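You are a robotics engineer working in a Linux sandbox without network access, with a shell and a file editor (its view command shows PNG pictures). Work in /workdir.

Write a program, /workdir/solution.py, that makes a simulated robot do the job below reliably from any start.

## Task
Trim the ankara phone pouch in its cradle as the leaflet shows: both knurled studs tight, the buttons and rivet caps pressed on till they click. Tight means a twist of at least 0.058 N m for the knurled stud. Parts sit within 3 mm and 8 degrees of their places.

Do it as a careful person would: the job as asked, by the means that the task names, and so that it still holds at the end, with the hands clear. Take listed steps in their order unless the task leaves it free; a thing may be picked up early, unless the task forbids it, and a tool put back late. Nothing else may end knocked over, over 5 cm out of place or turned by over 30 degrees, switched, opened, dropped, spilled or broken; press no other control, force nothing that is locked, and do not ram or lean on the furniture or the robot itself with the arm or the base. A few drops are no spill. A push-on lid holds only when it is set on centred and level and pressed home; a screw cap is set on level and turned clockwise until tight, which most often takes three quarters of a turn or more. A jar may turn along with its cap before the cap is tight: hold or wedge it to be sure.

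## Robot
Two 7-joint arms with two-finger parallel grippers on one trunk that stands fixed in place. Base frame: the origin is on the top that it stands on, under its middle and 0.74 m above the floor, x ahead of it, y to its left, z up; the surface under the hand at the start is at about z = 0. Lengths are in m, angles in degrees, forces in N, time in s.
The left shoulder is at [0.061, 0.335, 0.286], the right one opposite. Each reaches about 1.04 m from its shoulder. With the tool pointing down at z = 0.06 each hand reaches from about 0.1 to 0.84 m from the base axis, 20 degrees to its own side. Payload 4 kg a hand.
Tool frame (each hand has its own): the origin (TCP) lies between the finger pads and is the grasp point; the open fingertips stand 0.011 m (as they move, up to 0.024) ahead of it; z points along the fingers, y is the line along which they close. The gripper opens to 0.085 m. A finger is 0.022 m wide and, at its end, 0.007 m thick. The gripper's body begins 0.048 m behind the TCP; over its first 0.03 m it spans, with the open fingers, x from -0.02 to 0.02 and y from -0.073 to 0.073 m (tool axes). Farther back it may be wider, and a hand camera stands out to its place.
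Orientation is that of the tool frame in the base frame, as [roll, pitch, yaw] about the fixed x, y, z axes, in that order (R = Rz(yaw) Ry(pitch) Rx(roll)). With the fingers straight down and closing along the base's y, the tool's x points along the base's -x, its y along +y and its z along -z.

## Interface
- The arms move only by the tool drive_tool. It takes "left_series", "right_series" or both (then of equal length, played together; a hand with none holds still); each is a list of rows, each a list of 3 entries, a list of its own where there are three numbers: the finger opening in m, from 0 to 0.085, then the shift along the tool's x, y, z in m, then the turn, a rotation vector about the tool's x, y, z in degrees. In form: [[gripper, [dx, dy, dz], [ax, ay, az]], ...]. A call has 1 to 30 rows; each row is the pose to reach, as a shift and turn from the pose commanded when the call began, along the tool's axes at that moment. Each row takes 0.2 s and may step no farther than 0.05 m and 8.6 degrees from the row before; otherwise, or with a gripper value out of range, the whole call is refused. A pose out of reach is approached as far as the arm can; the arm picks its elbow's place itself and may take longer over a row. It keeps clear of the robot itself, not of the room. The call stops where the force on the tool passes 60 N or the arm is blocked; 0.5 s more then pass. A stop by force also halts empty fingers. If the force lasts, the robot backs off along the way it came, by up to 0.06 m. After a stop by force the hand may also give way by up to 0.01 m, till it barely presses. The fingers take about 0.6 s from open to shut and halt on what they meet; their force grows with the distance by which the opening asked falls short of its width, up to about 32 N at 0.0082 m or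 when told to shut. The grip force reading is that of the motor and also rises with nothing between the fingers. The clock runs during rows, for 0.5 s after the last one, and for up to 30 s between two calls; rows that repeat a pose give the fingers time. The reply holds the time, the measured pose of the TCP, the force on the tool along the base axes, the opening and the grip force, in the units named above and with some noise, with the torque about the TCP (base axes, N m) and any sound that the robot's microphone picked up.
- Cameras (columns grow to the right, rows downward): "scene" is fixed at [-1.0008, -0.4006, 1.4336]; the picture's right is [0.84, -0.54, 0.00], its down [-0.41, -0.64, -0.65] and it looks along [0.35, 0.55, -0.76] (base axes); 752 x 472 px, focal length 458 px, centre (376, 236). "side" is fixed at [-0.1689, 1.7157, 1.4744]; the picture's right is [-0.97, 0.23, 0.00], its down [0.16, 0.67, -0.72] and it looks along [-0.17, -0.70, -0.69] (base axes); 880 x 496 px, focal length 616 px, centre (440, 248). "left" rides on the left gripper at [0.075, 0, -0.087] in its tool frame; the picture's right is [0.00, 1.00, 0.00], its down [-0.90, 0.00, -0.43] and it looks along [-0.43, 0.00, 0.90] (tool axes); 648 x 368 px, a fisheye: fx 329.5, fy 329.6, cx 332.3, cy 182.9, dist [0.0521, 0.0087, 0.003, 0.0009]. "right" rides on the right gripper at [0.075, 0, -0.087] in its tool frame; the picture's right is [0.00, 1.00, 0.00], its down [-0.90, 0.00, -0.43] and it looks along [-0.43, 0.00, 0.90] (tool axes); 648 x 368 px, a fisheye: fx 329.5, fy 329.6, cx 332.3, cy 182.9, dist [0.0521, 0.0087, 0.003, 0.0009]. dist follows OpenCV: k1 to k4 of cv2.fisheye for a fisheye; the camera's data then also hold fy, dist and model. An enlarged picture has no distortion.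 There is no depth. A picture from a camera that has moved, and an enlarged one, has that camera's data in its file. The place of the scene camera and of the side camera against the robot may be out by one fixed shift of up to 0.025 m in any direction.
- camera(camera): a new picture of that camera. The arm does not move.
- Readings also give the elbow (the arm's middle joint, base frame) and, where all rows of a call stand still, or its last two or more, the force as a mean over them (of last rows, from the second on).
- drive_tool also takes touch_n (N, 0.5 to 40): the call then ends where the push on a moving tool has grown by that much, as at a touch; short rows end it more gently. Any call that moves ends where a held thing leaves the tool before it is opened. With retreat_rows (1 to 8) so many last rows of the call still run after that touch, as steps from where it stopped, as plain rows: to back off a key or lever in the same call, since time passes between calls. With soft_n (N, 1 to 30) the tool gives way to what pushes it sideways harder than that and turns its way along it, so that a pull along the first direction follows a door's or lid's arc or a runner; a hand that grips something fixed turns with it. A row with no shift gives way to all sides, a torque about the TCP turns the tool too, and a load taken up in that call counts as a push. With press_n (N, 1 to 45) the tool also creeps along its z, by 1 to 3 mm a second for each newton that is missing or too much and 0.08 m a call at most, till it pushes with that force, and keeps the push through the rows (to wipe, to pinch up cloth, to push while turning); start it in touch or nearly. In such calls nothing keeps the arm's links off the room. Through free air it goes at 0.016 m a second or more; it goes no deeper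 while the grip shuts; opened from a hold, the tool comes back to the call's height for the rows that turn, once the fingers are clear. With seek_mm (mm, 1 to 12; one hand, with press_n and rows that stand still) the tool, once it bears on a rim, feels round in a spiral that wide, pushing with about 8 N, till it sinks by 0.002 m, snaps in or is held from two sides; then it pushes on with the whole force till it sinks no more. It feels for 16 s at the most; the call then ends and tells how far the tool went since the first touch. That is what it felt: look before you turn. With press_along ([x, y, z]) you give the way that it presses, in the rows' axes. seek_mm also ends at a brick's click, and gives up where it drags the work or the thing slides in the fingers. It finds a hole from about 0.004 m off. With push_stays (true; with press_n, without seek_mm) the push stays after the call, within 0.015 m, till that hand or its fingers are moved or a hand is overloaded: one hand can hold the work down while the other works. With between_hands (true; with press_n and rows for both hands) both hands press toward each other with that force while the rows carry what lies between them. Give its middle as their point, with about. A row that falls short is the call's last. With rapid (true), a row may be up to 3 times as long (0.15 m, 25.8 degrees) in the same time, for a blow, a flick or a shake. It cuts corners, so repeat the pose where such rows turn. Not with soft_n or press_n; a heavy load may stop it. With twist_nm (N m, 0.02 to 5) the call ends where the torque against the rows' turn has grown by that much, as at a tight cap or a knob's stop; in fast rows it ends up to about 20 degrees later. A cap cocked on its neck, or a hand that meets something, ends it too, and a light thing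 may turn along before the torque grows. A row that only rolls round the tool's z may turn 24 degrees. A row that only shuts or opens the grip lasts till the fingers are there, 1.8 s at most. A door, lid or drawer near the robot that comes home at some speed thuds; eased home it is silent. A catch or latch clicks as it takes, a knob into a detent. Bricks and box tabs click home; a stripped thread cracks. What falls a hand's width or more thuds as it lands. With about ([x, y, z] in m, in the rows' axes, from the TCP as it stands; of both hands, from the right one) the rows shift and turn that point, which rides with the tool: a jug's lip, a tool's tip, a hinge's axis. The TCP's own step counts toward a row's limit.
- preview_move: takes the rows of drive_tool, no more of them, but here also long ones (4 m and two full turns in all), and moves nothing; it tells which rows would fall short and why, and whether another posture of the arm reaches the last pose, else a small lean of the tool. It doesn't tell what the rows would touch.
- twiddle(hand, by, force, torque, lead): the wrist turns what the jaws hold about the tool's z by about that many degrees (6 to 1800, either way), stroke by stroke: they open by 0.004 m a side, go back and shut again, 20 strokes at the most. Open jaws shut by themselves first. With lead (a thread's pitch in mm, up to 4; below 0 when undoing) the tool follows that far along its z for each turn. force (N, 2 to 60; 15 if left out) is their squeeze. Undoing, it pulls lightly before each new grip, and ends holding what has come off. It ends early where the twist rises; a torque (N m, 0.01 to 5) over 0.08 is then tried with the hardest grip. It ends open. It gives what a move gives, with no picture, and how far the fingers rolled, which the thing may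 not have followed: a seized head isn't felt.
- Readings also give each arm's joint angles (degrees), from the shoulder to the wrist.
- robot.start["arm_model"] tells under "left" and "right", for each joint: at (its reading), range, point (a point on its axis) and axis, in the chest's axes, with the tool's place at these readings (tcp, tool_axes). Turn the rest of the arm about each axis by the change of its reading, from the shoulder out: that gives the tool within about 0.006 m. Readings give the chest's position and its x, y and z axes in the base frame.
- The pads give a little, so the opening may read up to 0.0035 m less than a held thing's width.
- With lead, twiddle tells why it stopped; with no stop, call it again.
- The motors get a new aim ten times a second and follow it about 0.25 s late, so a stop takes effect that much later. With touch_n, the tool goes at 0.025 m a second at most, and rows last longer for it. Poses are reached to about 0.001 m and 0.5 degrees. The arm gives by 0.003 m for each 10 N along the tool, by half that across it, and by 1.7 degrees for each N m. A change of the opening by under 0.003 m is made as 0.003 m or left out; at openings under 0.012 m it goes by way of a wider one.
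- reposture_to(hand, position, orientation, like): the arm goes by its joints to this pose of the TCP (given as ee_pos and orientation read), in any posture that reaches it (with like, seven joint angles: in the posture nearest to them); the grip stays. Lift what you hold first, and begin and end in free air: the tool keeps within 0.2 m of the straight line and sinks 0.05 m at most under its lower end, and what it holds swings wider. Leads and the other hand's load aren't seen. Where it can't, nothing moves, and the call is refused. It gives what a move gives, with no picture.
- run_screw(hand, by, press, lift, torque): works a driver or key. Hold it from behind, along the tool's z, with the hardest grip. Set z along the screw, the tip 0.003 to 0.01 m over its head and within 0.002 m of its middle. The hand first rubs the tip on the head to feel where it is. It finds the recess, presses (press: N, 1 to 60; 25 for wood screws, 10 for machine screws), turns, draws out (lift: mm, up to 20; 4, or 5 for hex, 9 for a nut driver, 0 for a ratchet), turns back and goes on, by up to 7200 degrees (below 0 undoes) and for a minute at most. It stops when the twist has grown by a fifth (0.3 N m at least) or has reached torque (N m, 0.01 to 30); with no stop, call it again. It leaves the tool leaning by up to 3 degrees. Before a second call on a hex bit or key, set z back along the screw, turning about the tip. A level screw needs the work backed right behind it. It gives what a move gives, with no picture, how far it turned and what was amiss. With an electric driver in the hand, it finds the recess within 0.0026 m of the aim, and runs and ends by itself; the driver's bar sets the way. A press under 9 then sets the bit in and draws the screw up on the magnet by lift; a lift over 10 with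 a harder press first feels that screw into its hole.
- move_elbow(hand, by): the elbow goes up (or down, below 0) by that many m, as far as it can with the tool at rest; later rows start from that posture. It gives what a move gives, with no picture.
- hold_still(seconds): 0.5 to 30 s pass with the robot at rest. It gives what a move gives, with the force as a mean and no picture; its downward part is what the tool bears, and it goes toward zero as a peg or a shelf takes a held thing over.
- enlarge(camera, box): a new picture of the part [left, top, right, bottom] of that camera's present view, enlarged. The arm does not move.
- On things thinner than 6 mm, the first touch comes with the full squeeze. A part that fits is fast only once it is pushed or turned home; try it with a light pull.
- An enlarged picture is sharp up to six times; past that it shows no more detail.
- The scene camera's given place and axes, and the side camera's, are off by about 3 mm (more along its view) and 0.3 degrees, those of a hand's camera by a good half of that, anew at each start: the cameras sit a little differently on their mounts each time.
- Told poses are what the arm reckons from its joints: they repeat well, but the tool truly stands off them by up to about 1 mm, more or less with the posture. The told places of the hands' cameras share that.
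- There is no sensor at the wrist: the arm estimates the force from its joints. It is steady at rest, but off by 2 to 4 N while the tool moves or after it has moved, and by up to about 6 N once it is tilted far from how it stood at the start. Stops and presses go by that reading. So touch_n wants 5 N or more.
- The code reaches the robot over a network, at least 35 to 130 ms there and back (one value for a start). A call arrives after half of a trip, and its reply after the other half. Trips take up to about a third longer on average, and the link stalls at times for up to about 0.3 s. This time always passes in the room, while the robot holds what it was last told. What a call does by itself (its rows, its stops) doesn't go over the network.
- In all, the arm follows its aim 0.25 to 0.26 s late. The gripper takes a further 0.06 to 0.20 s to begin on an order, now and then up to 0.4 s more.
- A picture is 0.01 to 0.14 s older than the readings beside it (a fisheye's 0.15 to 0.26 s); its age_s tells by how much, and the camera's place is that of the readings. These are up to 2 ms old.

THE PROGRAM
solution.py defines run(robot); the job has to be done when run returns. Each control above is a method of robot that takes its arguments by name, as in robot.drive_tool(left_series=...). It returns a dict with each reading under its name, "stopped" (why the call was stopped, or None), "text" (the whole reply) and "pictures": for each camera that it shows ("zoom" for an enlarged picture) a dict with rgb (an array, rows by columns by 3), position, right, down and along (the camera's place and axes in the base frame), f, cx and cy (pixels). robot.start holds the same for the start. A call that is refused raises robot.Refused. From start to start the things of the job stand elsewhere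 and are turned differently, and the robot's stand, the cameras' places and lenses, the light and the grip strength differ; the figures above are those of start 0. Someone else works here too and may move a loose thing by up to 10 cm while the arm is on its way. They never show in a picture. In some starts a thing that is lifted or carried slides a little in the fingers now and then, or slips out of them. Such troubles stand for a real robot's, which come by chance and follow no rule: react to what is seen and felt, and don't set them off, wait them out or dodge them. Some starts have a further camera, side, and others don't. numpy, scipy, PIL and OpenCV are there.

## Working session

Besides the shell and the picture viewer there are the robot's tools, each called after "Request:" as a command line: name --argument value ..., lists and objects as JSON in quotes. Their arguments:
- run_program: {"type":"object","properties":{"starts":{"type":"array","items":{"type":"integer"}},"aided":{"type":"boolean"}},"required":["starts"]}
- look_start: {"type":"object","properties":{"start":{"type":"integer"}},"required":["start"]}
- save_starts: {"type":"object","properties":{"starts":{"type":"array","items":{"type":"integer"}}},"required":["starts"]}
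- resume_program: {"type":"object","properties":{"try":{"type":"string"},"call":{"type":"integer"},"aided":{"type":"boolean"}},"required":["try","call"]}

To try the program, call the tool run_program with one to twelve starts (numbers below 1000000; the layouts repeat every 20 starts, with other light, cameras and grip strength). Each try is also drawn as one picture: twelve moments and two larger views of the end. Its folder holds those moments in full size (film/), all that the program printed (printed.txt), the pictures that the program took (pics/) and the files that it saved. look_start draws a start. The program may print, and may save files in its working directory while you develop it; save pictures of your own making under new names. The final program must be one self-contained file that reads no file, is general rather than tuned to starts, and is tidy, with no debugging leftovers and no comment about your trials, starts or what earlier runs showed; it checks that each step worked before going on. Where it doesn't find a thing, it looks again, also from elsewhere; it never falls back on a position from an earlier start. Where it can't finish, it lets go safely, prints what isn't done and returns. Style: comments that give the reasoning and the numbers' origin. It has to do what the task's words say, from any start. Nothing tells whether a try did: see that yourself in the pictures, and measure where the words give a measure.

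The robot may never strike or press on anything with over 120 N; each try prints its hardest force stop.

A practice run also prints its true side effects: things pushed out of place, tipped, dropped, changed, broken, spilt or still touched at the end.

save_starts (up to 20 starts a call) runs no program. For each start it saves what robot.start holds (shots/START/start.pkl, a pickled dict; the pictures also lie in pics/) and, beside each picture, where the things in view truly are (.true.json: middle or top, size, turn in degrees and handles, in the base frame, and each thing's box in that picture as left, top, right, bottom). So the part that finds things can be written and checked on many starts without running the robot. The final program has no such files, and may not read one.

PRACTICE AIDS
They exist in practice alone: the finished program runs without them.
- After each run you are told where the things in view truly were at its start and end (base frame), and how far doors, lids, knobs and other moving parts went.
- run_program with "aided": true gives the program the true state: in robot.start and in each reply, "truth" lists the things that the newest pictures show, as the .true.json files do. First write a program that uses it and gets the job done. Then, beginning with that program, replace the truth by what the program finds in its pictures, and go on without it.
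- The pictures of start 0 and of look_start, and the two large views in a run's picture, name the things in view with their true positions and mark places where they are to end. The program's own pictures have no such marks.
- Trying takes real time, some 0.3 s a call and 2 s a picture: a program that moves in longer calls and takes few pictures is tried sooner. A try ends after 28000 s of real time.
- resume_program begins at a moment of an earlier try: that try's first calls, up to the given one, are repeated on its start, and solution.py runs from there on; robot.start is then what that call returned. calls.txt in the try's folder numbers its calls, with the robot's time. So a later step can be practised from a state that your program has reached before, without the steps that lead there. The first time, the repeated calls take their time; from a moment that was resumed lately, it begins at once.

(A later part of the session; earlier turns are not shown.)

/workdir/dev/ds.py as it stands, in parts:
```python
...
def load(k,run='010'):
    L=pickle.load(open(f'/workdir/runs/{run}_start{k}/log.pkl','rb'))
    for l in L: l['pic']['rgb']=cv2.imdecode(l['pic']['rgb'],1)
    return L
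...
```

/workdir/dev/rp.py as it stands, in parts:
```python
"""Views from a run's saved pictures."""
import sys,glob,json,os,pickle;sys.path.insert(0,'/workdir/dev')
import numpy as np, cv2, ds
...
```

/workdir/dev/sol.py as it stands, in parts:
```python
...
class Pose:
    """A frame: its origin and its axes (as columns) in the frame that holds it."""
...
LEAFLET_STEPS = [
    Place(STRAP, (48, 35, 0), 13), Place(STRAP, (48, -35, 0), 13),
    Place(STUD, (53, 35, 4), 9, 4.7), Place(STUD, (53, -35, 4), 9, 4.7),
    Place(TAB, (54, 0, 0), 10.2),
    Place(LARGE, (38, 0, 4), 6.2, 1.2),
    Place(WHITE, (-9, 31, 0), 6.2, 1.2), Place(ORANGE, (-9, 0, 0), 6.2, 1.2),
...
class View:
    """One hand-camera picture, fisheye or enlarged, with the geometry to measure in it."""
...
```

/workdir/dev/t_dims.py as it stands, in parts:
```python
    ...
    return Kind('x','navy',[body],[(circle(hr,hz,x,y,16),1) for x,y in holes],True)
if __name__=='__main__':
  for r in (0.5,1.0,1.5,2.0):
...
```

Request:
run_program --starts '[1,2,4,7,8,9]' --aided true

```text
start 1: the program ran to its end; ended at 451 s after 353 calls; force stops 0; side effects: none; picture: runs/013_start1/film.png
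truly, at the start (base frame, m): dotted pocket band middle [0.377, 0.34, 0.019], turned -90.0 degrees; yellow closing tab middle [0.287, -0.041, 0.019], turned -90.0 degrees; strap loop middle [0.362, -0.024, 0.019], turned -90.0 degrees; strap loop middle [0.362, -0.119, 0.019], turned -90.0 degrees; knurled stud middle [0.221, -0.142, 0.015], turned -71.0 degrees; knurled stud middle [0.402, -0.137, 0.015], turned 8.0 degrees; rivet cap middle [0.407, 0.415, 0.021], turned -90.0 degrees; rivet cap middle [0.352, 0.415, 0.021], turned -90.0 degrees; large button middle [0.287, -0.115, 0.023], turned -90.0 degrees; green covered button middle [0.272, 0.36, 0.022], turned -90.0 degrees; orange covered button middle [0.272, 0.415, 0.022], turned -90.0 degrees; white covered button middle [0.272, 0.305, 0.022], turned -90.0 degrees; pouch leaflet middle [0.61, 0.125, 0.133], turned -86.0 degrees; pouch work board middle [0.342, 0.15, 0.01], turned -90.0 degrees; stiffened phone pouch middle [0.302, 0.15, 0.025], turned -90.0 degrees; folded green pouch middle [0.26, 0.75, 0.009], turned -86.0 degrees
truly, at the end (base frame, m): dotted pocket band middle [0.31, 0.222, 0.034], turned -90.0 degrees; yellow closing tab middle [0.29, -0.003, 0.016], turned -90.0 degrees; strap loop middle [0.336, -0.009, 0.011], turned -92.0 degrees; strap loop middle [0.309, -0.023, 0.013], turned -69.0 degrees; knurled stud middle [0.274, 0.009, 0.023], turned -163.0 degrees; knurled stud middle [0.284, 0.064, 0.033], turned -7.0 degrees; rivet cap middle [0.365, 0.36, 0.013], turned -86.0 degrees; rivet cap middle [0.296, 0.275, 0.013], turned -85.0 degrees; large button middle [0.291, 0.029, 0.019], turned 59.0 degrees; green covered button middle [0.273, 0.263, 0.019], turned -81.0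 degrees; orange covered button middle [0.286, 0.31, 0.018], turned -93.0 degrees; white covered button middle [0.287, 0.268, 0.018], turned 112.0 degrees; stiffened phone pouch middle [0.302, 0.149, 0.025], turned -90.0 degrees; pouch work board middle [0.342, 0.149, 0.01], turned -90.0 degrees; pouch leaflet middle [0.61, 0.125, 0.133], turned -86.0 degrees
truly, parts that move: pink mailer right lid wing turns from 90 (shut) to 0 (open) degrees: 0 at the start, 0 to 0 on the way, 0 at the end

start 2: the program ran to its end; ended at 477 s after 355 calls; force stops 0; side effects: none; picture: runs/013_start2/film.png
truly, at the start (base frame, m): dotted pocket band middle [0.377, 0.34, 0.019], turned -90.0 degrees; yellow closing tab middle [0.287, -0.041, 0.019], turned -90.0 degrees; strap loop middle [0.362, -0.024, 0.019], turned -90.0 degrees; strap loop middle [0.362, -0.119, 0.019], turned -90.0 degrees; knurled stud middle [0.449, -0.135, 0.015], turned -169.0 degrees; knurled stud middle [0.418, -0.16, 0.015], turned -165.0 degrees; rivet cap middle [0.407, 0.415, 0.021], turned -90.0 degrees; rivet cap middle [0.352, 0.415, 0.021], turned -90.0 degrees; large button middle [0.287, -0.115, 0.023], turned -90.0 degrees; green covered button middle [0.272, 0.36, 0.022], turned -90.0 degrees; orange covered button middle [0.272, 0.415, 0.022], turned -90.0 degrees; white covered button middle [0.272, 0.305, 0.022], turned -90.0 degrees; stiffened phone pouch middle [0.302, 0.15, 0.025], turned -90.0 degrees; pouch work board middle [0.342, 0.15, 0.01], turned -90.0 degrees; pouch leaflet middle [0.61, 0.159, 0.133], turned -89.0 degrees; folded green pouch middle [0.26, 0.75, 0.009], turned -86.0 degrees
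truly, at the end (base frame, m): dotted pocket band middle [0.37, 0.329, 0.019], turned -90.0 degrees; yellow closing tab middle [0.296, 0.057, 0.033], turned -94.0 degrees; strap loop middle [0.361, 0.023, 0.015], turned -91.0 degrees; strap loop middle [0.283, 0.038, 0.028], turned -99.0 degrees; knurled stud middle [0.278, 0.071, 0.033], turned -175.0 degrees; knurled stud middle [0.324, -0.004, 0.015], turned -25.0 degrees; rivet cap middle [0.368, 0.361, 0.013], turned -90.0 degrees; rivet cap middle [0.297, 0.281, 0.013], turned -89.0 degrees; large button middle [0.307, 0.029, 0.021], turned -129.0 degrees; green covered button middle [0.269, 0.217, 0.037], turned -97.0 degrees; orange covered button middle [0.3, 0.182, 0.032], turned -94.0 degrees; white covered button middle [0.286, 0.27, 0.018], turned -86.0 degrees; stiffened phone pouch middle [0.302, 0.15, 0.025], turned -90.0 degrees; pouch work board middle [0.342, 0.15, 0.01], turned -90.0 degrees; pouch leaflet middle [0.61, 0.159, 0.133], turned -89.0 degrees
truly, parts that move: pink mailer right lid wing turns from 90 (shut) to 0 (open) degrees: 0 at the start, 0 to 0 on the way, 0 at the end

start 4: the program ran to its end; ended at 437 s after 348 calls; force stops 0; side effects: none; picture: runs/013_start4/film.png
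truly, at the start (base frame, m): dotted pocket band middle [0.327, 0.39, 0.019], turned -90.0 degrees; yellow closing tab middle [0.237, 0.009, 0.019], turned -90.0 degrees; strap loop middle [0.312, 0.026, 0.019], turned -90.0 degrees; strap loop middle [0.312, -0.069, 0.019], turned -90.0 degrees; knurled stud middle [0.176, -0.193, 0.006], turned 97.0 degrees; knurled stud middle [0.146, 0.152, 0.006], turned 167.0 degrees; rivet cap middle [0.357, 0.465, 0.021], turned -90.0 degrees; rivet cap middle [0.302, 0.465, 0.021], turned -90.0 degrees; large button middle [0.237, -0.065, 0.023], turned -90.0 degrees; green covered button middle [0.222, 0.41, 0.022], turned -90.0 degrees; orange covered button middle [0.222, 0.465, 0.022], turned -90.0 degrees; white covered button middle [0.222, 0.355, 0.022], turned -90.0 degrees; pouch leaflet middle [0.543, 0.251, 0.133], turned -90.0 degrees; pouch work board middle [0.292, 0.2, 0.01], turned -90.0 degrees; stiffened phone pouch middle [0.252, 0.2, 0.025], turned -90.0 degrees; folded green pouch middle [0.21, 0.8, 0.009], turned -86.0 degrees
truly, at the end (base frame, m): dotted pocket band middle [0.304, 0.372, 0.018], turned -90.0 degrees; yellow closing tab middle [0.25, 0.143, 0.043], turned -90.0 degrees; strap loop middle [0.34, 0.033, 0.011], turned -85.0 degrees; strap loop middle [0.298, 0.014, 0.015], turned -90.0 degrees; knurled stud middle [0.176, -0.193, 0.006], turned 97.0 degrees; knurled stud middle [0.146, 0.152, 0.006], turned 167.0 degrees; rivet cap middle [0.239, 0.38, 0.013], turned -66.0 degrees; rivet cap middle [0.326, 0.294, 0.013], turned -81.0 degrees; large button middle [0.247, 0.127, 0.037], turned -94.0 degrees; green covered button middle [0.225, 0.323, 0.017], turned 89.0 degrees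; orange covered button middle [0.243, 0.333, 0.014], turned 66.0 degrees; white covered button middle [0.262, 0.259, 0.032], turned -101.0 degrees; stiffened phone pouch middle [0.252, 0.2, 0.025], turned -90.0 degrees; pouch work board middle [0.292, 0.2, 0.01], turned -90.0 degrees; folded green pouch middle [0.21, 0.8, 0.009], turned -86.0 degrees; pouch leaflet middle [0.543, 0.251, 0.133], turned -90.0 degrees

start 7: the program ran to its end; ended at 445 s after 360 calls; force stops 0; side effects: none; picture: runs/013_start7/film.png
truly, at the start (base frame, m): dotted pocket band middle [0.377, 0.44, 0.019], turned -90.0 degrees; yellow closing tab middle [0.287, 0.059, 0.019], turned -90.0 degrees; strap loop middle [0.362, 0.076, 0.019], turned -90.0 degrees; strap loop middle [0.362, -0.019, 0.019], turned -90.0 degrees; knurled stud middle [0.403, -0.117, 0.006], turned -88.0 degrees; knurled stud middle [0.428, 0.113, 0.015], turned 85.0 degrees; rivet cap middle [0.407, 0.515, 0.021], turned -90.0 degrees; rivet cap middle [0.352, 0.515, 0.021], turned -90.0 degrees; large button middle [0.287, -0.015, 0.023], turned -90.0 degrees; green covered button middle [0.272, 0.46, 0.022], turned -90.0 degrees; orange covered button middle [0.272, 0.515, 0.022], turned -90.0 degrees; white covered button middle [0.272, 0.405, 0.022], turned -90.0 degrees; pouch leaflet middle [0.608, 0.258, 0.133], turned -92.0 degrees; pouch work board middle [0.342, 0.25, 0.01], turned -90.0 degrees; stiffened phone pouch middle [0.302, 0.25, 0.025], turned -90.0 degrees
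truly, at the end (base frame, m): dotted pocket band middle [0.334, 0.368, 0.018], turned -89.0 degrees; yellow closing tab middle [0.288, 0.069, 0.019], turned -90.0 degrees; strap loop middle [0.357, 0.083, 0.019], turned -94.0 degrees; strap loop middle [0.345, 0.16, 0.029], turned -95.0 degrees; knurled stud middle [0.343, 0.121, 0.015], turned 66.0 degrees; knurled stud middle [0.303, 0.114, 0.016], turned 153.0 degrees; rivet cap middle [0.345, 0.374, 0.022], turned -92.0 degrees; rivet cap middle [0.271, 0.319, 0.031], turned -91.0 degrees; large button middle [0.293, 0.068, 0.027], turned -90.0 degrees; green covered button middle [0.266, 0.26, 0.036], turned -90.0 degrees; orange covered button middle [0.266, 0.368, 0.014], turned -113.0 degrees; white covered button middle [0.303, 0.332, 0.032], turned -92.0 degrees; stiffened phone pouch middle [0.302, 0.25, 0.025], turned -90.0 degrees; pouch work board middle [0.342, 0.25, 0.01], turned -90.0 degrees; pouch leaflet middle [0.608, 0.258, 0.133], turned -92.0 degrees

start 8: the program ran to its end; ended at 420 s after 353 calls; force stops 0; side effects: none; picture: runs/013_start8/film.png
truly, at the start (base frame, m): dotted pocket band middle [0.377, 0.44, 0.019], turned -90.0 degrees; yellow closing tab middle [0.287, 0.059, 0.019], turned -90.0 degrees; strap loop middle [0.362, 0.076, 0.019], turned -90.0 degrees; strap loop middle [0.362, -0.019, 0.019], turned -90.0 degrees; knurled stud middle [0.41, 0.145, 0.015], turned -8.0 degrees; knurled stud middle [0.184, 0.033, 0.006], turned -14.0 degrees; rivet cap middle [0.407, 0.515, 0.021], turned -90.0 degrees; rivet cap middle [0.352, 0.515, 0.021], turned -90.0 degrees; large button middle [0.287, -0.015, 0.023], turned -90.0 degrees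; green covered button middle [0.272, 0.46, 0.022], turned -90.0 degrees; orange covered button middle [0.272, 0.515, 0.022], turned -90.0 degrees; white covered button middle [0.272, 0.405, 0.022], turned -90.0 degrees; stiffened phone pouch middle [0.302, 0.25, 0.025], turned -90.0 degrees; pouch work board middle [0.342, 0.25, 0.01], turned -90.0 degrees; pouch leaflet middle [0.598, 0.34, 0.133], turned -88.0 degrees
truly, at the end (base frame, m): dotted pocket band middle [0.338, 0.384, 0.011], turned -90.0 degrees; yellow closing tab middle [0.288, 0.073, 0.019], turned -89.0 degrees; strap loop middle [0.35, 0.111, 0.016], turned -91.0 degrees; strap loop middle [0.293, 0.138, 0.021], turned -90.0 degrees; knurled stud middle [0.381, 0.147, 0.016], turned -69.0 degrees; knurled stud middle [0.228, 0.058, 0.015], turned -18.0 degrees; rivet cap middle [0.275, 0.315, 0.031], turned -90.0 degrees; rivet cap middle [0.348, 0.353, 0.014], turned 59.0 degrees; large button middle [0.297, 0.093, 0.022], turned -91.0 degrees; green covered button middle [0.265, 0.431, 0.014], turned 118.0 degrees; orange covered button middle [0.285, 0.416, 0.018], turned -89.0 degrees; white covered button middle [0.303, 0.332, 0.032], turned -94.0 degrees; pouch work board middle [0.342, 0.25, 0.01], turned -90.0 degrees; stiffened phone pouch middle [0.302, 0.25, 0.025], turned -90.0 degrees; pouch leaflet middle [0.598, 0.34, 0.133], turned -88.0 degrees; folded green pouch middle [0.26, 0.85, 0.009], turned -86.0 degrees

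start 9: the program ran to its end; ended at 394 s after 337 calls; force stops 0; side effects: none; picture: runs/013_start9/film.png
truly, at the start (base frame, m): dotted pocket band middle [0.377, 0.44, 0.019], turned -90.0 degrees; yellow closing tab middle [0.287, 0.059, 0.019], turned -90.0 degrees; strap loop middle [0.362, 0.076, 0.019], turned -90.0 degrees; strap loop middle [0.362, -0.019, 0.019], turned -90.0 degrees; knurled stud middle [0.321, -0.119, 0.006], turned -83.0 degrees; knurled stud middle [0.234, -0.017, 0.015], turned 10.0 degrees; rivet cap middle [0.407, 0.515, 0.021], turned -90.0 degrees; rivet cap middle [0.352, 0.515, 0.021], turned -90.0 degrees; large button middle [0.287, -0.015, 0.023], turned -90.0 degrees; green covered button middle [0.272, 0.46, 0.022], turned -90.0 degrees; orange covered button middle [0.272, 0.515, 0.022], turned -90.0 degrees; white covered button middle [0.272, 0.405, 0.022], turned -90.0 degrees; pouch leaflet middle [0.605, 0.296, 0.133], turned -92.0 degrees; stiffened phone pouch middle [0.302, 0.25, 0.025], turned -90.0 degrees; pouch work board middle [0.342, 0.25, 0.01], turned -90.0 degrees
truly, at the end (base frame, m): dotted pocket band middle [0.316, 0.354, 0.026], turned -103.0 degrees; yellow closing tab middle [0.287, 0.06, 0.019], turned -90.0 degrees; strap loop middle [0.35, 0.086, 0.018], turned -87.0 degrees; strap loop middle [0.343, 0.122, 0.011], turned -92.0 degrees; knurled stud middle [0.279, 0.106, 0.016], turned 177.0 degrees; knurled stud middle [0.234, -0.016, 0.015], turned 10.0 degrees; rivet cap middle [0.319, 0.391, 0.016], turned 5.0 degrees; rivet cap middle [0.325, 0.448, 0.013], turned -93.0 degrees; large button middle [0.296, 0.139, 0.021], turned -89.0 degrees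; green covered button middle [0.27, 0.319, 0.037], turned -94.0 degrees; orange covered button middle [0.294, 0.335, 0.032], turned -91.0 degrees; white covered button middle [0.321, 0.305, 0.032], turned 164.0 degrees; stiffened phone pouch middle [0.302, 0.251, 0.025], turned -90.0 degrees; pouch work board middle [0.342, 0.251, 0.01], turned -90.0 degrees; pouch leaflet middle [0.605, 0.296, 0.133], turned -92.0 degrees
```

```bash
cd /workdir; for r in runs/013_*; do echo $r; grep -a "DROP\|EXP" $r/trace.txt | cut -c11-150; done; ls -la runs/013_start1
```

```text
runs/013_start1
 DROP rivet cap rel [-126.1, -6.4] z 13 tilt 0
 DROP knurled stud rel [85.0, -19.3] z 33 tilt 0
 DROP pocket band rel [-73.1, 7.6] z 34 tilt 17
 DROP strap loop rel [157.9, 33.8] z 11 tilt 180
 DROP strap loop rel [142.9, 5.8] z 18 tilt 21
 DROP closing tab rel [152.0, -12.2] z 16 tilt 9
 DROP large button rel [123.0, -11.2] z 20 tilt 171
 DROP white button rel [-119.0, -15.4] z 18 tilt 132
 DROP rivet cap rel [-125.1, -6.4] z 13 tilt 0
 DROP orange button rel [-160.0, -16.5] z 18 tilt 29
 DROP green button rel [-113.0, -29.4] z 19 tilt 38
 DROP knurled stud rel [86.0, -18.3] z 33 tilt 0
runs/013_start2
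 DROP rivet cap rel [-131.2, -5.0] z 13 tilt 0
 DROP orange button rel [-32.2, -1.6] z 32 tilt 0
 DROP large button rel [189.9, -9.8] z 27 tilt 0
 DROP white button rel [-120.1, -16.0] z 18 tilt 25
 DROP green button rel [-67.1, -32.8] z 37 tilt 35
 DROP knurled stud rel [79.9, -23.2] z 33 tilt 0
 DROP pocket band rel [-179.4, 67.8] z 19 tilt 0
 DROP strap loop rel [126.6, 59.0] z 15 tilt 7
 DROP closing tab rel [91.8, -5.2] z 33 tilt 36
 DROP knurled stud rel [78.9, -23.2] z 33 tilt 0
 DROP strap loop rel [111.9, -18.1] z 28 tilt 37
 DROP rivet cap rel [-131.2, -5.0] z 13 tilt 0
runs/013_start4
 DROP large button rel [74.2, -5.3] z 37 tilt 23
 DROP closing tab rel [58.2, -2.2] z 43 tilt 22
 DROP rivet cap rel [-204.6, 32.3] z 25 tilt 0
 DROP rivet cap rel [-92.3, 74.7] z 13 tilt 0
 EXP ~~~~~~~^^^^^^^^^^^^^^^^^^^^^^^^
 DROP strap loop rel [168.7, 87.2] z 11 tilt 180
 DROP white button rel [-57.7, 10.5] z 32 tilt 0
 DROP strap loop rel [168.7, 87.2] z 11 tilt 180
 DROP pocket band rel [-170.5, 53.1] z 18 tilt 16
 DROP orange button rel [-132.8, -9.1] z 14 tilt 180
 DROP green button rel [-121.9, -26.2] z 17 tilt 146
 EXP ~~~~~~~^^^^^^^^^^^^^^^^^^^^^^^^
runs/013_start7
 DROP rivet cap rel [-69.0, -31.0] z 31 tilt 0
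 DROP strap loop rel [88.0, 40.0] z 29 tilt 0
 DROP green button rel [-11.0, -36.0] z 36 tilt 30
 DROP strap loop rel [88.0, 40.0] z 29 tilt 0
 DROP white button rel [-82.0, 0.1] z 32 tilt 0
 DROP closing tab rel [181.0, -14.1] z 19 tilt 0
 DROP knurled stud rel [129.0, 40.9] z 15 tilt 180
 DROP pocket band rel [-117.0, 32.1] z 18 tilt 16
 DROP orange button rel [-118.0, -35.9] z 14 tilt 180
 DROP knurled stud rel [136.0, 0.9] z 16 tilt 90
 DROP large button rel [182.0, -9.1] z 27 tilt 0
 DROP rivet cap rel [-69.0, -31.0] z 31 tilt 0
runs/013_start8
 DROP rivet cap rel [-66.5, -27.1] z 31 tilt 0
 DROP strap loop rel [136.5, 51.0] z 17 tilt 11
 DROP pocket band rel [-135.5, 35.9] z 11 tilt 0
 DROP knurled stud rel [190.5, -74.0] z 15 tilt 0
 DROP closing tab rel [176.5, -14.0] z 19 tilt 0
 DROP white button rel [-83.5, 0.9] z 32 tilt 0
 DROP rivet cap rel [-105.5, 45.9] z 14 tilt 171
 DROP green button rel [-182.5, -37.1] z 14 tilt 180
 DROP orange button rel [-167.5, -17.1] z 18 tilt 24
 DROP strap loop rel [110.5, -9.1] z 21 tilt 20
 DROP large button rel [155.5, -5.0] z 22 tilt 14
 DROP knurled stud rel [101.5, 78.9] z 16 tilt 90
runs/013_start9
 DROP strap loop rel [127.8, 41.7] z 17 tilt 35
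 DROP orange button rel [-85.1, -7.7] z 32 tilt 0
 DROP strap loop rel [127.8, 42.7] z 11 tilt 0
 DROP knurled stud rel [143.9, -22.3] z 16 tilt 90
 EXP ^^^^^^^^^^^^^^^^^^^^^^^^^^^^^^^^^^^^^^^^^^^^^^
 EXP 
 DROP rivet cap rel [-188.3, 60.1] z 25 tilt 0
 DROP pocket band rel [-103.2, 14.2] z 26 tilt 40
 DROP rivet cap rel [-140.2, 17.2] z 16 tilt 90
 DROP white button rel [-55.2, 19.3] z 32 tilt 180
 DROP large button rel [110.8, -5.3] z 21 tilt 30
 DROP green button rel [-69.1, -31.7] z 37 tilt 30
total 17928
drwxr-xr-x  4 agent agent     4096 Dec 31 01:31 .
drwxr-xr-x 37 agent agent     4096 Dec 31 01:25 ..
-rw-r--r--  1 agent agent     7690 Jan  1  1970 calls.txt
drwxr-xr-x  2 agent agent     4096 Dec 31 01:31 film
-rw-r--r--  1 agent agent  1639942 Jan  1  1970 film.png
-rw-r--r--  1 agent agent 16592721 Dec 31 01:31 log.pkl
drwxr-xr-x  2 agent agent    12288 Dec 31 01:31 pics
-rw-r--r--  1 agent agent        0 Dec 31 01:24 printed.txt
-rw-r--r--  1 agent agent    72583 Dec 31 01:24 solution.py
-rw-r--r--  1 agent agent    14293 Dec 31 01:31 trace.txt
```

```bash
cd /workdir; grep -a -A6 "EXP" runs/013_start4/trace.txt runs/013_start9/trace.txt | cut -c1-220 | head -60; cat > dev/dd.py <<'E'
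import pickle, glob, sys, numpy as np, cv2
sys.path.insert(0, "/workdir/dev")
import sol
from sol import *
def unpack(d):
    v = View.__new__(View); v.__dict__.update(d); v._edges = {}
    v.rgb = cv2.imdecode(d["rgb"], 1)
    for k in ("tool", "told", "camera"): setattr(v, k, Pose(*d[k]))
    return v
KN = {p.kind.name: p.kind for p in LEAFLET_STEPS}
def drops(pattern="runs/013_*"):
    for r in sorted(glob.glob("/workdir/" + pattern)):
        L = pickle.load(open(r + "/log.pkl", "rb"))
        learn = [(unpack(e["views"][0]), Pose(*e["pose"])) for e in L if e["tag"] == "learn"]
        for i, e in enumerate(L):
            if e["tag"] != "learn":
                yield r.split("_")[-1] + "." + str(i), KN[e["tag"]], [unpack(v) for v in e["views"]], e["truth"], Pose(*e["pose"]), learn, e["all"]
def sheet(tiles, cols, size, name="a"):
    tiles = [cv2.resize(t, (size, size), interpolation=cv2.INTER_AREA) for t in tiles]
    while len(tiles) % cols: tiles.append(np.zeros_like(tiles[0]))
    im = np.vstack([np.hstack(tiles[i:i + cols]) for i in range(0, len(tiles), cols)])
    cv2.imwrite("/workdir/view/%s.png" % name, im[..., ::-1])
def label(t, s, size=None):
    t = t.copy(); k = t.shape[0] / 260
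    cv2.putText(t, s, (int(4 * k), int(16 * k)), 0, 0.5 * k, (0, 0, 0), int(4 * k)); cv2.putText(t, s, (int(4 * k), int(16 * k)), 0, 0.5 * k, (255, 255, 0), max(1, int(1.3 * k)))
    return t
if __name__ == "__main__":
    flat, rnd = [], []
    for name, kind, views, t, pouch, learn, al in drops():
        if t["tilt"] > 3:
            (flat if kind.flat else rnd).append(label(views[-1].rgb, "%s t%d" % (name[5:], t["tilt"])))
    print(len(flat), len(rnd)); sheet(flat, 6, 260, "a"); sheet(rnd, 6, 260, "b")
E
python3 dev/dd.py
```

```text
runs/013_start4/trace.txt: 164   202 EXP ~~~~~~~^^^^^^^^^^^^^^^^^^^^^^^^
runs/013_start4/trace.txt-  File "solution.py", line 1387, in g
runs/013_start4/trace.txt-    try: r = f(*a, **k)
runs/013_start4/trace.txt-             ~^^^^^^^^^
runs/013_start4/trace.txt-  File "solution.py", line 1182, in grip
runs/013_start4/trace.txt-    raise Trouble(f"the fingers met something beside the {kind.name}")
runs/013_start4/trace.txt-<run_path>.Trouble: the fingers met something beside the knurled stud
--
runs/013_start4/trace.txt: 344   432 EXP ~~~~~~~^^^^^^^^^^^^^^^^^^^^^^^^
runs/013_start4/trace.txt-  File "solution.py", line 1387, in g
runs/013_start4/trace.txt-    try: r = f(*a, **k)
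runs/013_start4/trace.txt-             ~^^^^^^^^^
runs/013_start4/trace.txt-  File "solution.py", line 1182, in grip
runs/013_start4/trace.txt-    raise Trouble(f"the fingers met something beside the {kind.name}")
runs/013_start4/trace.txt-<run_path>.Trouble: the fingers met something beside the knurled stud
--
runs/013_start9/trace.txt: 168   205 EXP ^^^^^^^^^^^^^^^^^^^^^^^^^^^^^^^^^^^^^^^^^^^^^^
runs/013_start9/trace.txt-  File "solution.py", line 1380, in _mv
runs/013_start9/trace.txt-    try: _move(s, *g, **k)
runs/013_start9/trace.txt-         ~~~~~^^^^^^^^^^^^
runs/013_start9/trace.txt-  File "solution.py", line 708, in move
runs/013_start9/trace.txt-    raise Trouble(f"the {self.side} arm fell short of its aim")
runs/013_start9/trace.txt-<run_path>.Trouble: the left arm fell short of its aim
--
runs/013_start9/trace.txt: 173   215 EXP 
runs/013_start9/trace.txt-    ~~~~~~~~~^^^^^^^^^^^^^^^^^^^^^^^^^^^^^^^^
runs/013_start9/trace.txt-  File "solution.py", line 1380, in _mv
runs/013_start9/trace.txt-    try: _move(s, *g, **k)
runs/013_start9/trace.txt-         ~~~~~^^^^^^^^^^^^
runs/013_start9/trace.txt-  File "solution.py", line 708, in move
runs/013_start9/trace.txt-    raise Trouble(f"the {self.side} arm fell short of its aim")
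16 23
```

View /workdir/view/a.png

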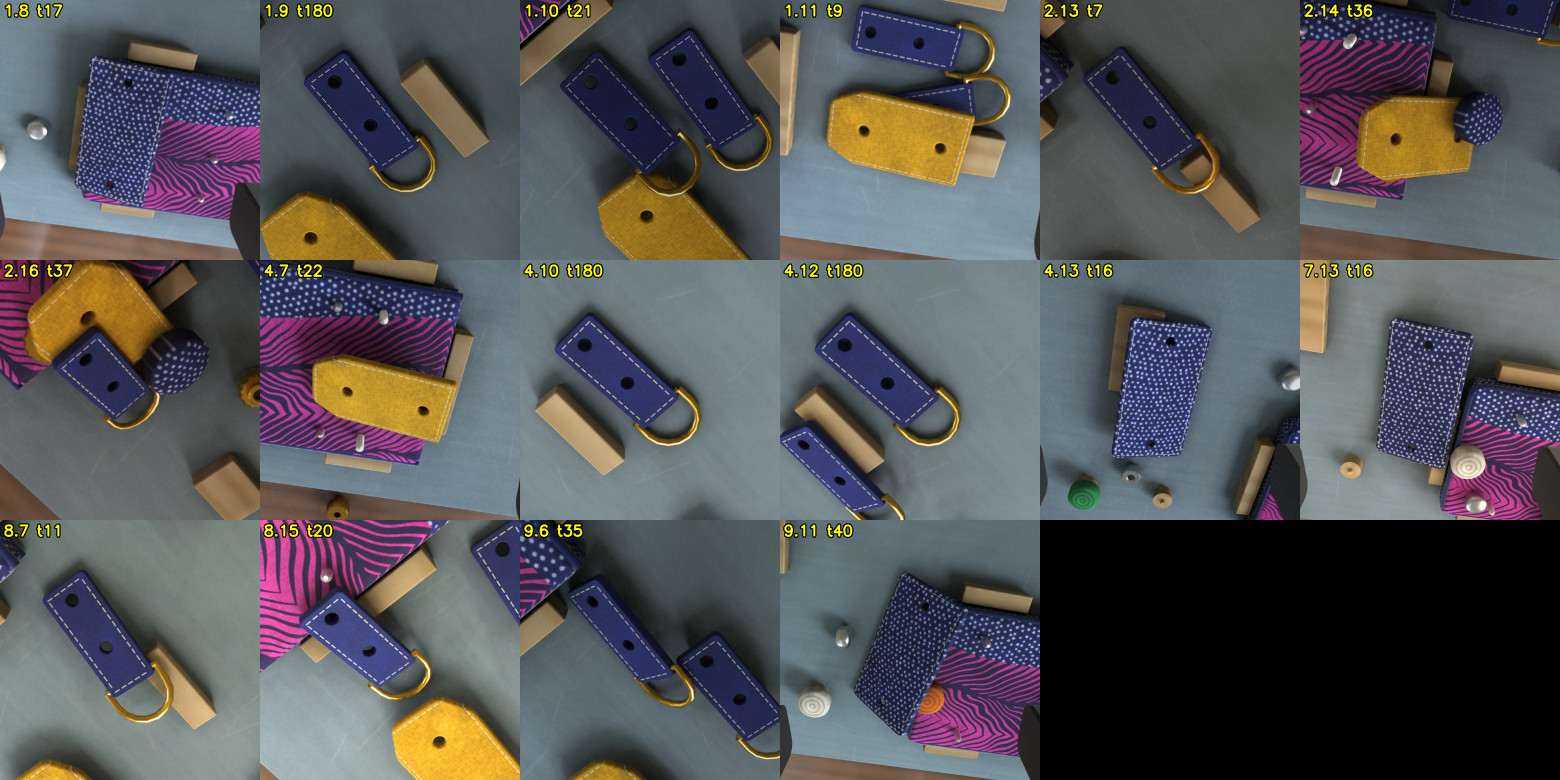

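View /workdir/view/b.png

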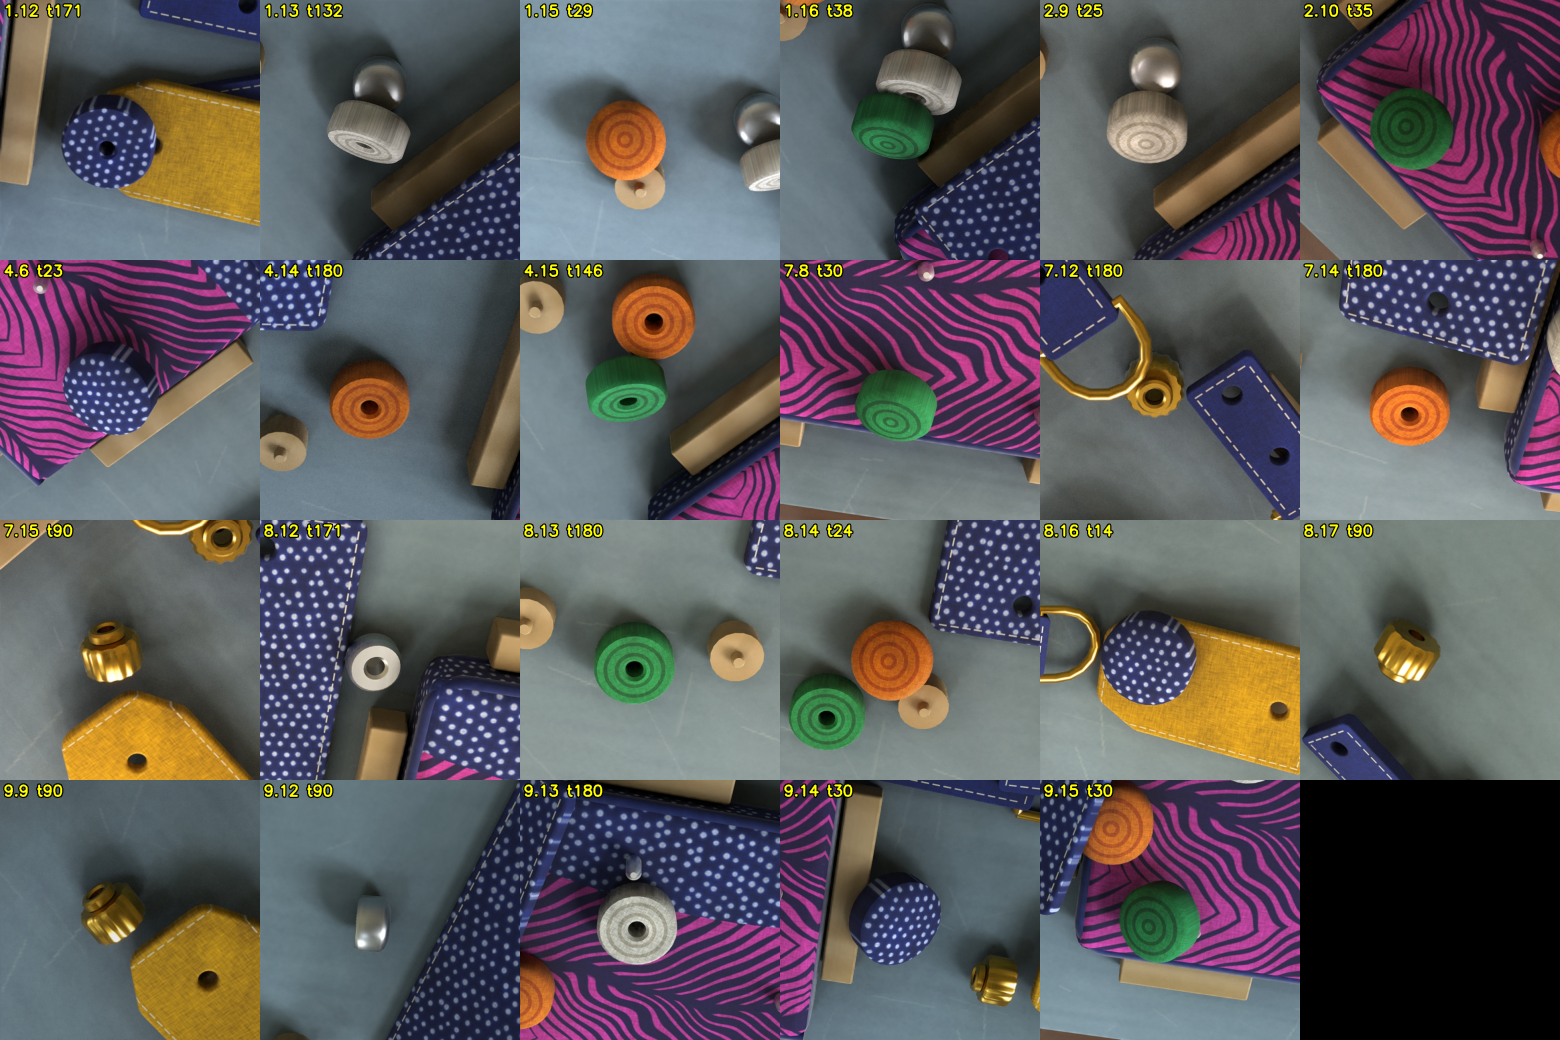

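```bash
cd /workdir; grep -a -B8 "EXP" runs/013_start4/trace.txt | grep -av "^ *File\|~~\|\^\^" | cut -c1-260; grep -a -B7 "EXP" runs/013_start9/trace.txt | grep -av "^ *File\|~~\|\^\^"| cut -c1-260
```

```text
 150   180 > inspect  knurled P(148.0,152.0,11.0 y0.0 t0.0)
 155   185  measure [V,V] knurled [148.0, 152.0, 11.0] -> P(146.8,150.4,0.0 y0.0 t0.0)  TRUE [146, 152, 6] y167.0 t0 q=0.69,0.56,0.41,0.52,0.49,0.71
 155   185 inspect  -> P(146.8,150.4,0.0 y0.0 t0.0)
 157   192 plan  knurled35 P(146.8,150.4,0.0 y0.0 t0.0) -> Plan(25.7 right S(144.0,147.5,26.5 y-135 l0) S(284.3,145.6,57.5 y-135 l0) a4)
 157   192 > grip  R knurled P(146.8,150.4,0.0 y0.0 t0.0) Plan(25.7 right S(144.0,147.5,26.5 y-135 l0) S(284.3,145.6,57.5 y-135 l0) a4)
 159   196  refit  R knurled P(146.8,150.4,0.0 y0.0 t0.0) 0.0045 -> P(146.2,153.2,0.0 y0.0 t0.0)  TRUE [146, 152, 6] y167.0 t0 q=0.74
 163   200  settle 3 calls, left [-0.4, 0.2, 0.1]
 164   202 !! grip Trouble: the fingers met something beside the knurled stud
--
 332   407 DROP green button rel [-121.9, -26.2] z 17 tilt 146
 332   407 > inspect  knurled P(148.0,152.0,11.0 y0.0 t0.0)
 338   418  measure [V,V] knurled [148.0, 152.0, 11.0] -> P(146.8,150.3,0.0 y0.0 t0.0)  TRUE [176, -193, 6] y97.0 t0 [146, 152, 6] y167.0 t0 q=0.73,0.50,0.51,0.47,0.37,0.75
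 338   418 inspect  -> P(146.8,150.3,0.0 y0.0 t0.0)
 340   424 plan  knurled-35 P(146.8,150.3,0.0 y0.0 t0.0) -> Plan(25.4 right S(143.9,147.4,26.5 y-135 l0) S(214.3,145.2,57.5 y-135 l0) a4)
 340   424 > grip  R knurled P(146.8,150.3,0.0 y0.0 t0.0) Plan(25.4 right S(143.9,147.4,26.5 y-135 l0) S(214.3,145.2,57.5 y-135 l0) a4)
 342   429  refit  R knurled P(146.8,150.3,0.0 y0.0 t0.0) 0.0045 -> P(146.3,153.2,0.0 y0.0 t0.0)  TRUE [176, -193, 6] y97.0 t0 [146, 152, 6] y167.0 t0 q=0.72
 344   432 !! grip Trouble: the fingers met something beside the knurled stud
 159   196 inspect  -> P(287.4,60.6,17.0 y-89.8 t0.0)
 160   196 plan  closing0 P(287.4,60.6,17.0 y-89.8 t0.0) -> Plan(0.0 left S(287.4,60.6,33.9 y-180 l0) S(301.4,195.8,43.9 y-180 l0) a0)
 160   196 > grip  L closing P(287.4,60.6,17.0 y-89.8 t0.0) Plan(0.0 left S(287.4,60.6,33.9 y-180 l0) S(301.4,195.8,43.9 y-180 l0) a0)
 162   199  refit  L closing P(287.4,60.6,17.0 y-89.8 t0.0) 0.0045 -> P(287.5,60.7,17.0 y-89.8 t0.0)  TRUE [287, 59, 19] y-90.0 t0 q=0.87
 165   202  settle 2 calls, left [0.5, -0.2, -0.2]
 168   205  move failed: aim S(286.3,59.6,29.3 y-180 l0) at S(287.5,61.5,35.0 y-180 l0) joints [40.0, 35.0, -13.8, 123.2, 21.0, 24.5, -70.6]
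 168   205 !! grip Trouble: the left arm fell short of its aim
--
    raise Trouble(f"the {self.side} arm fell short of its aim")
<run_path>.Trouble: the left arm fell short of its aim

 172   211 > inspect  knurled P(235.0,-17.5,11.0 y0.0 t0.0)
 173   215  move failed: aim S(350.0,620.0,300.0 y-130 l0) at S(348.0,624.9,290.2 y-130 l-1) joints [-38.3, 15.8, 10.9, 91.3, -4.0, 74.0, -0.2]
 173   215 !! inspect Trouble: the left arm fell short of its aim
 173   215 EXP 
```

```bash
cd /workdir; sed -n '/^ 150 /,/^ 164 /p' runs/013_start4/trace.txt | cut -c1-200 | head -20; sed -n '155,165p' runs/013_start4/calls.txt | cut -c1-200; ls runs/013_start4/pics | sed -n '95,125p' | tr '\n' ' '; cat dev/mont.py; cat dev/rp.py
```

```text
 150   180 DROP rivet cap rel [-92.3, 74.7] z 13 tilt 0
 150   180 > inspect  knurled P(148.0,152.0,11.0 y0.0 t0.0)
 155   185  measure [V,V] knurled [148.0, 152.0, 11.0] -> P(146.8,150.4,0.0 y0.0 t0.0)  TRUE [146, 152, 6] y167.0 t0 q=0.69,0.56,0.41,0.52,0.49,0.71
 155   185 inspect  -> P(146.8,150.4,0.0 y0.0 t0.0)
 157   192 plan  knurled35 P(146.8,150.4,0.0 y0.0 t0.0) -> Plan(25.7 right S(144.0,147.5,26.5 y-135 l0) S(284.3,145.6,57.5 y-135 l0) a4)
 157   192 > grip  R knurled P(146.8,150.4,0.0 y0.0 t0.0) Plan(25.7 right S(144.0,147.5,26.5 y-135 l0) S(284.3,145.6,57.5 y-135 l0) a4)
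 159   196  refit  R knurled P(146.8,150.4,0.0 y0.0 t0.0) 0.0045 -> P(146.2,153.2,0.0 y0.0 t0.0)  TRUE [146, 152, 6] y167.0 t0 q=0.74
 163   200  settle 3 calls, left [-0.4, 0.2, 0.1]
 164   202 !! grip Trouble: the fingers met something beside the knurled stud
155 185.2 s enlarge
156 191.5 s drive_tool
157 191.6 s preview_move
158 196.3 s drive_tool
159 196.4 s enlarge
160 197.2 s drive_tool
161 198.2 s drive_tool
162 199.1 s drive_tool
163 200.1 s drive_tool
164 202.1 s drive_tool
165 203.1 s drive_tool
146_zoom.json 146_zoom.png 148_zoom.json 148_zoom.png 151_zoom.json 151_zoom.png 153_zoom.json 153_zoom.png 157_zoom.json 157_zoom.png 161_zoom.json 161_zoom.png 168_left.json 168_left.png 172_zoom.json 172_zoom.png 174_zoom.json 174_zoom.png 177_zoom.json 177_zoom.png 179_zoom.json 179_zoom.png 184_zoom.json 184_zoom.png 199_zoom.json 199_zoom.png 201_zoom.json 201_zoom.png 205_zoom.json 205_zoom.png 211_zoom.json import sys,glob
from PIL import Image, ImageDraw
def mont(files,out,cols=3,size=None,rot=180):
    ims=[Image.open(f).convert('RGB').rotate(rot) for f in files]
    if size: ims=[i.resize((size,int(i.height*size/i.width)),Image.LANCZOS) for i in ims]
    w=max(i.width for i in ims);h=max(i.height for i in ims)
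    W=Image.new('RGB',(w*cols,h*((len(ims)+cols-1)//cols)))
    for k,(i,f) in enumerate(zip(ims,files)):
        ImageDraw.Draw(i).text((4,4),f.split('/')[-1],fill=(255,255,0))
        W.paste(i,((k%cols)*w,(k//cols)*h))
    W.save(out)
if __name__=='__main__':
    run=sys.argv[1]; cols=int(sys.argv[2]); size=int(sys.argv[3])
    d=glob.glob(f'runs/{run}*')[0]
    files=[sorted(glob.glob(f'{d}/pics/{int(n):03d}_*.png'))[0] for n in sys.argv[4:]]
    mont(files,'view/a.png',cols,size)
"""Views from a run's saved pictures."""
import sys,glob,json,os,pickle;sys.path.insert(0,'/workdir/dev')
import numpy as np, cv2, ds
from sol import *
from PIL import Image
_s=pickle.load(open('/workdir/shots/0/start.pkl','rb'))
def _told(p): return Pose(np.array(p['position'],float),np.array([p[n] for n in ('right','down','along')],float).T)
KN={'strap loop':STRAP,'tab':TAB,'band':BAND,'stud':STUD,'large':LARGE,'white':WHITE,'orange cov':ORANGE,'green cov':GREEN,'rivet':CAP}
def pic(run,n):
    f=[f for f in glob.glob(f'/workdir/runs/{run}/pics/{n:03d}_*.png') if 'scene' not in f and 'side' not in f][0]
    p=json.load(open(f[:-4]+'.json'));p['rgb']=np.array(Image.open(f).convert('RGB'));return p
def numbers(run): return sorted({int(os.path.basename(f)[:3]) for f in glob.glob(f'/workdir/runs/{run}/pics/*.png')})
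def view(run,n,mount=None):
    p=pic(run,n)
    rel=Pose(np.array([0.075,0,-0.087]),np.array([[0,1,0],[-0.902,0,-0.431],[-0.431,0,0.902]]).T)
    tool=_told(p)@rel.inverse()
    return View(p,tool,mount or Pose(np.zeros(3)))
def truth0(k):
    T={}
    for f in glob.glob(f'/workdir/shots/{k%20}/pics/*.true.json'):
        d=json.load(open(f))
        for t in (d if isinstance(d,list) else d['things']): T[(t['name'],tuple(t['centre']))]=t
    return list(T.values())
```

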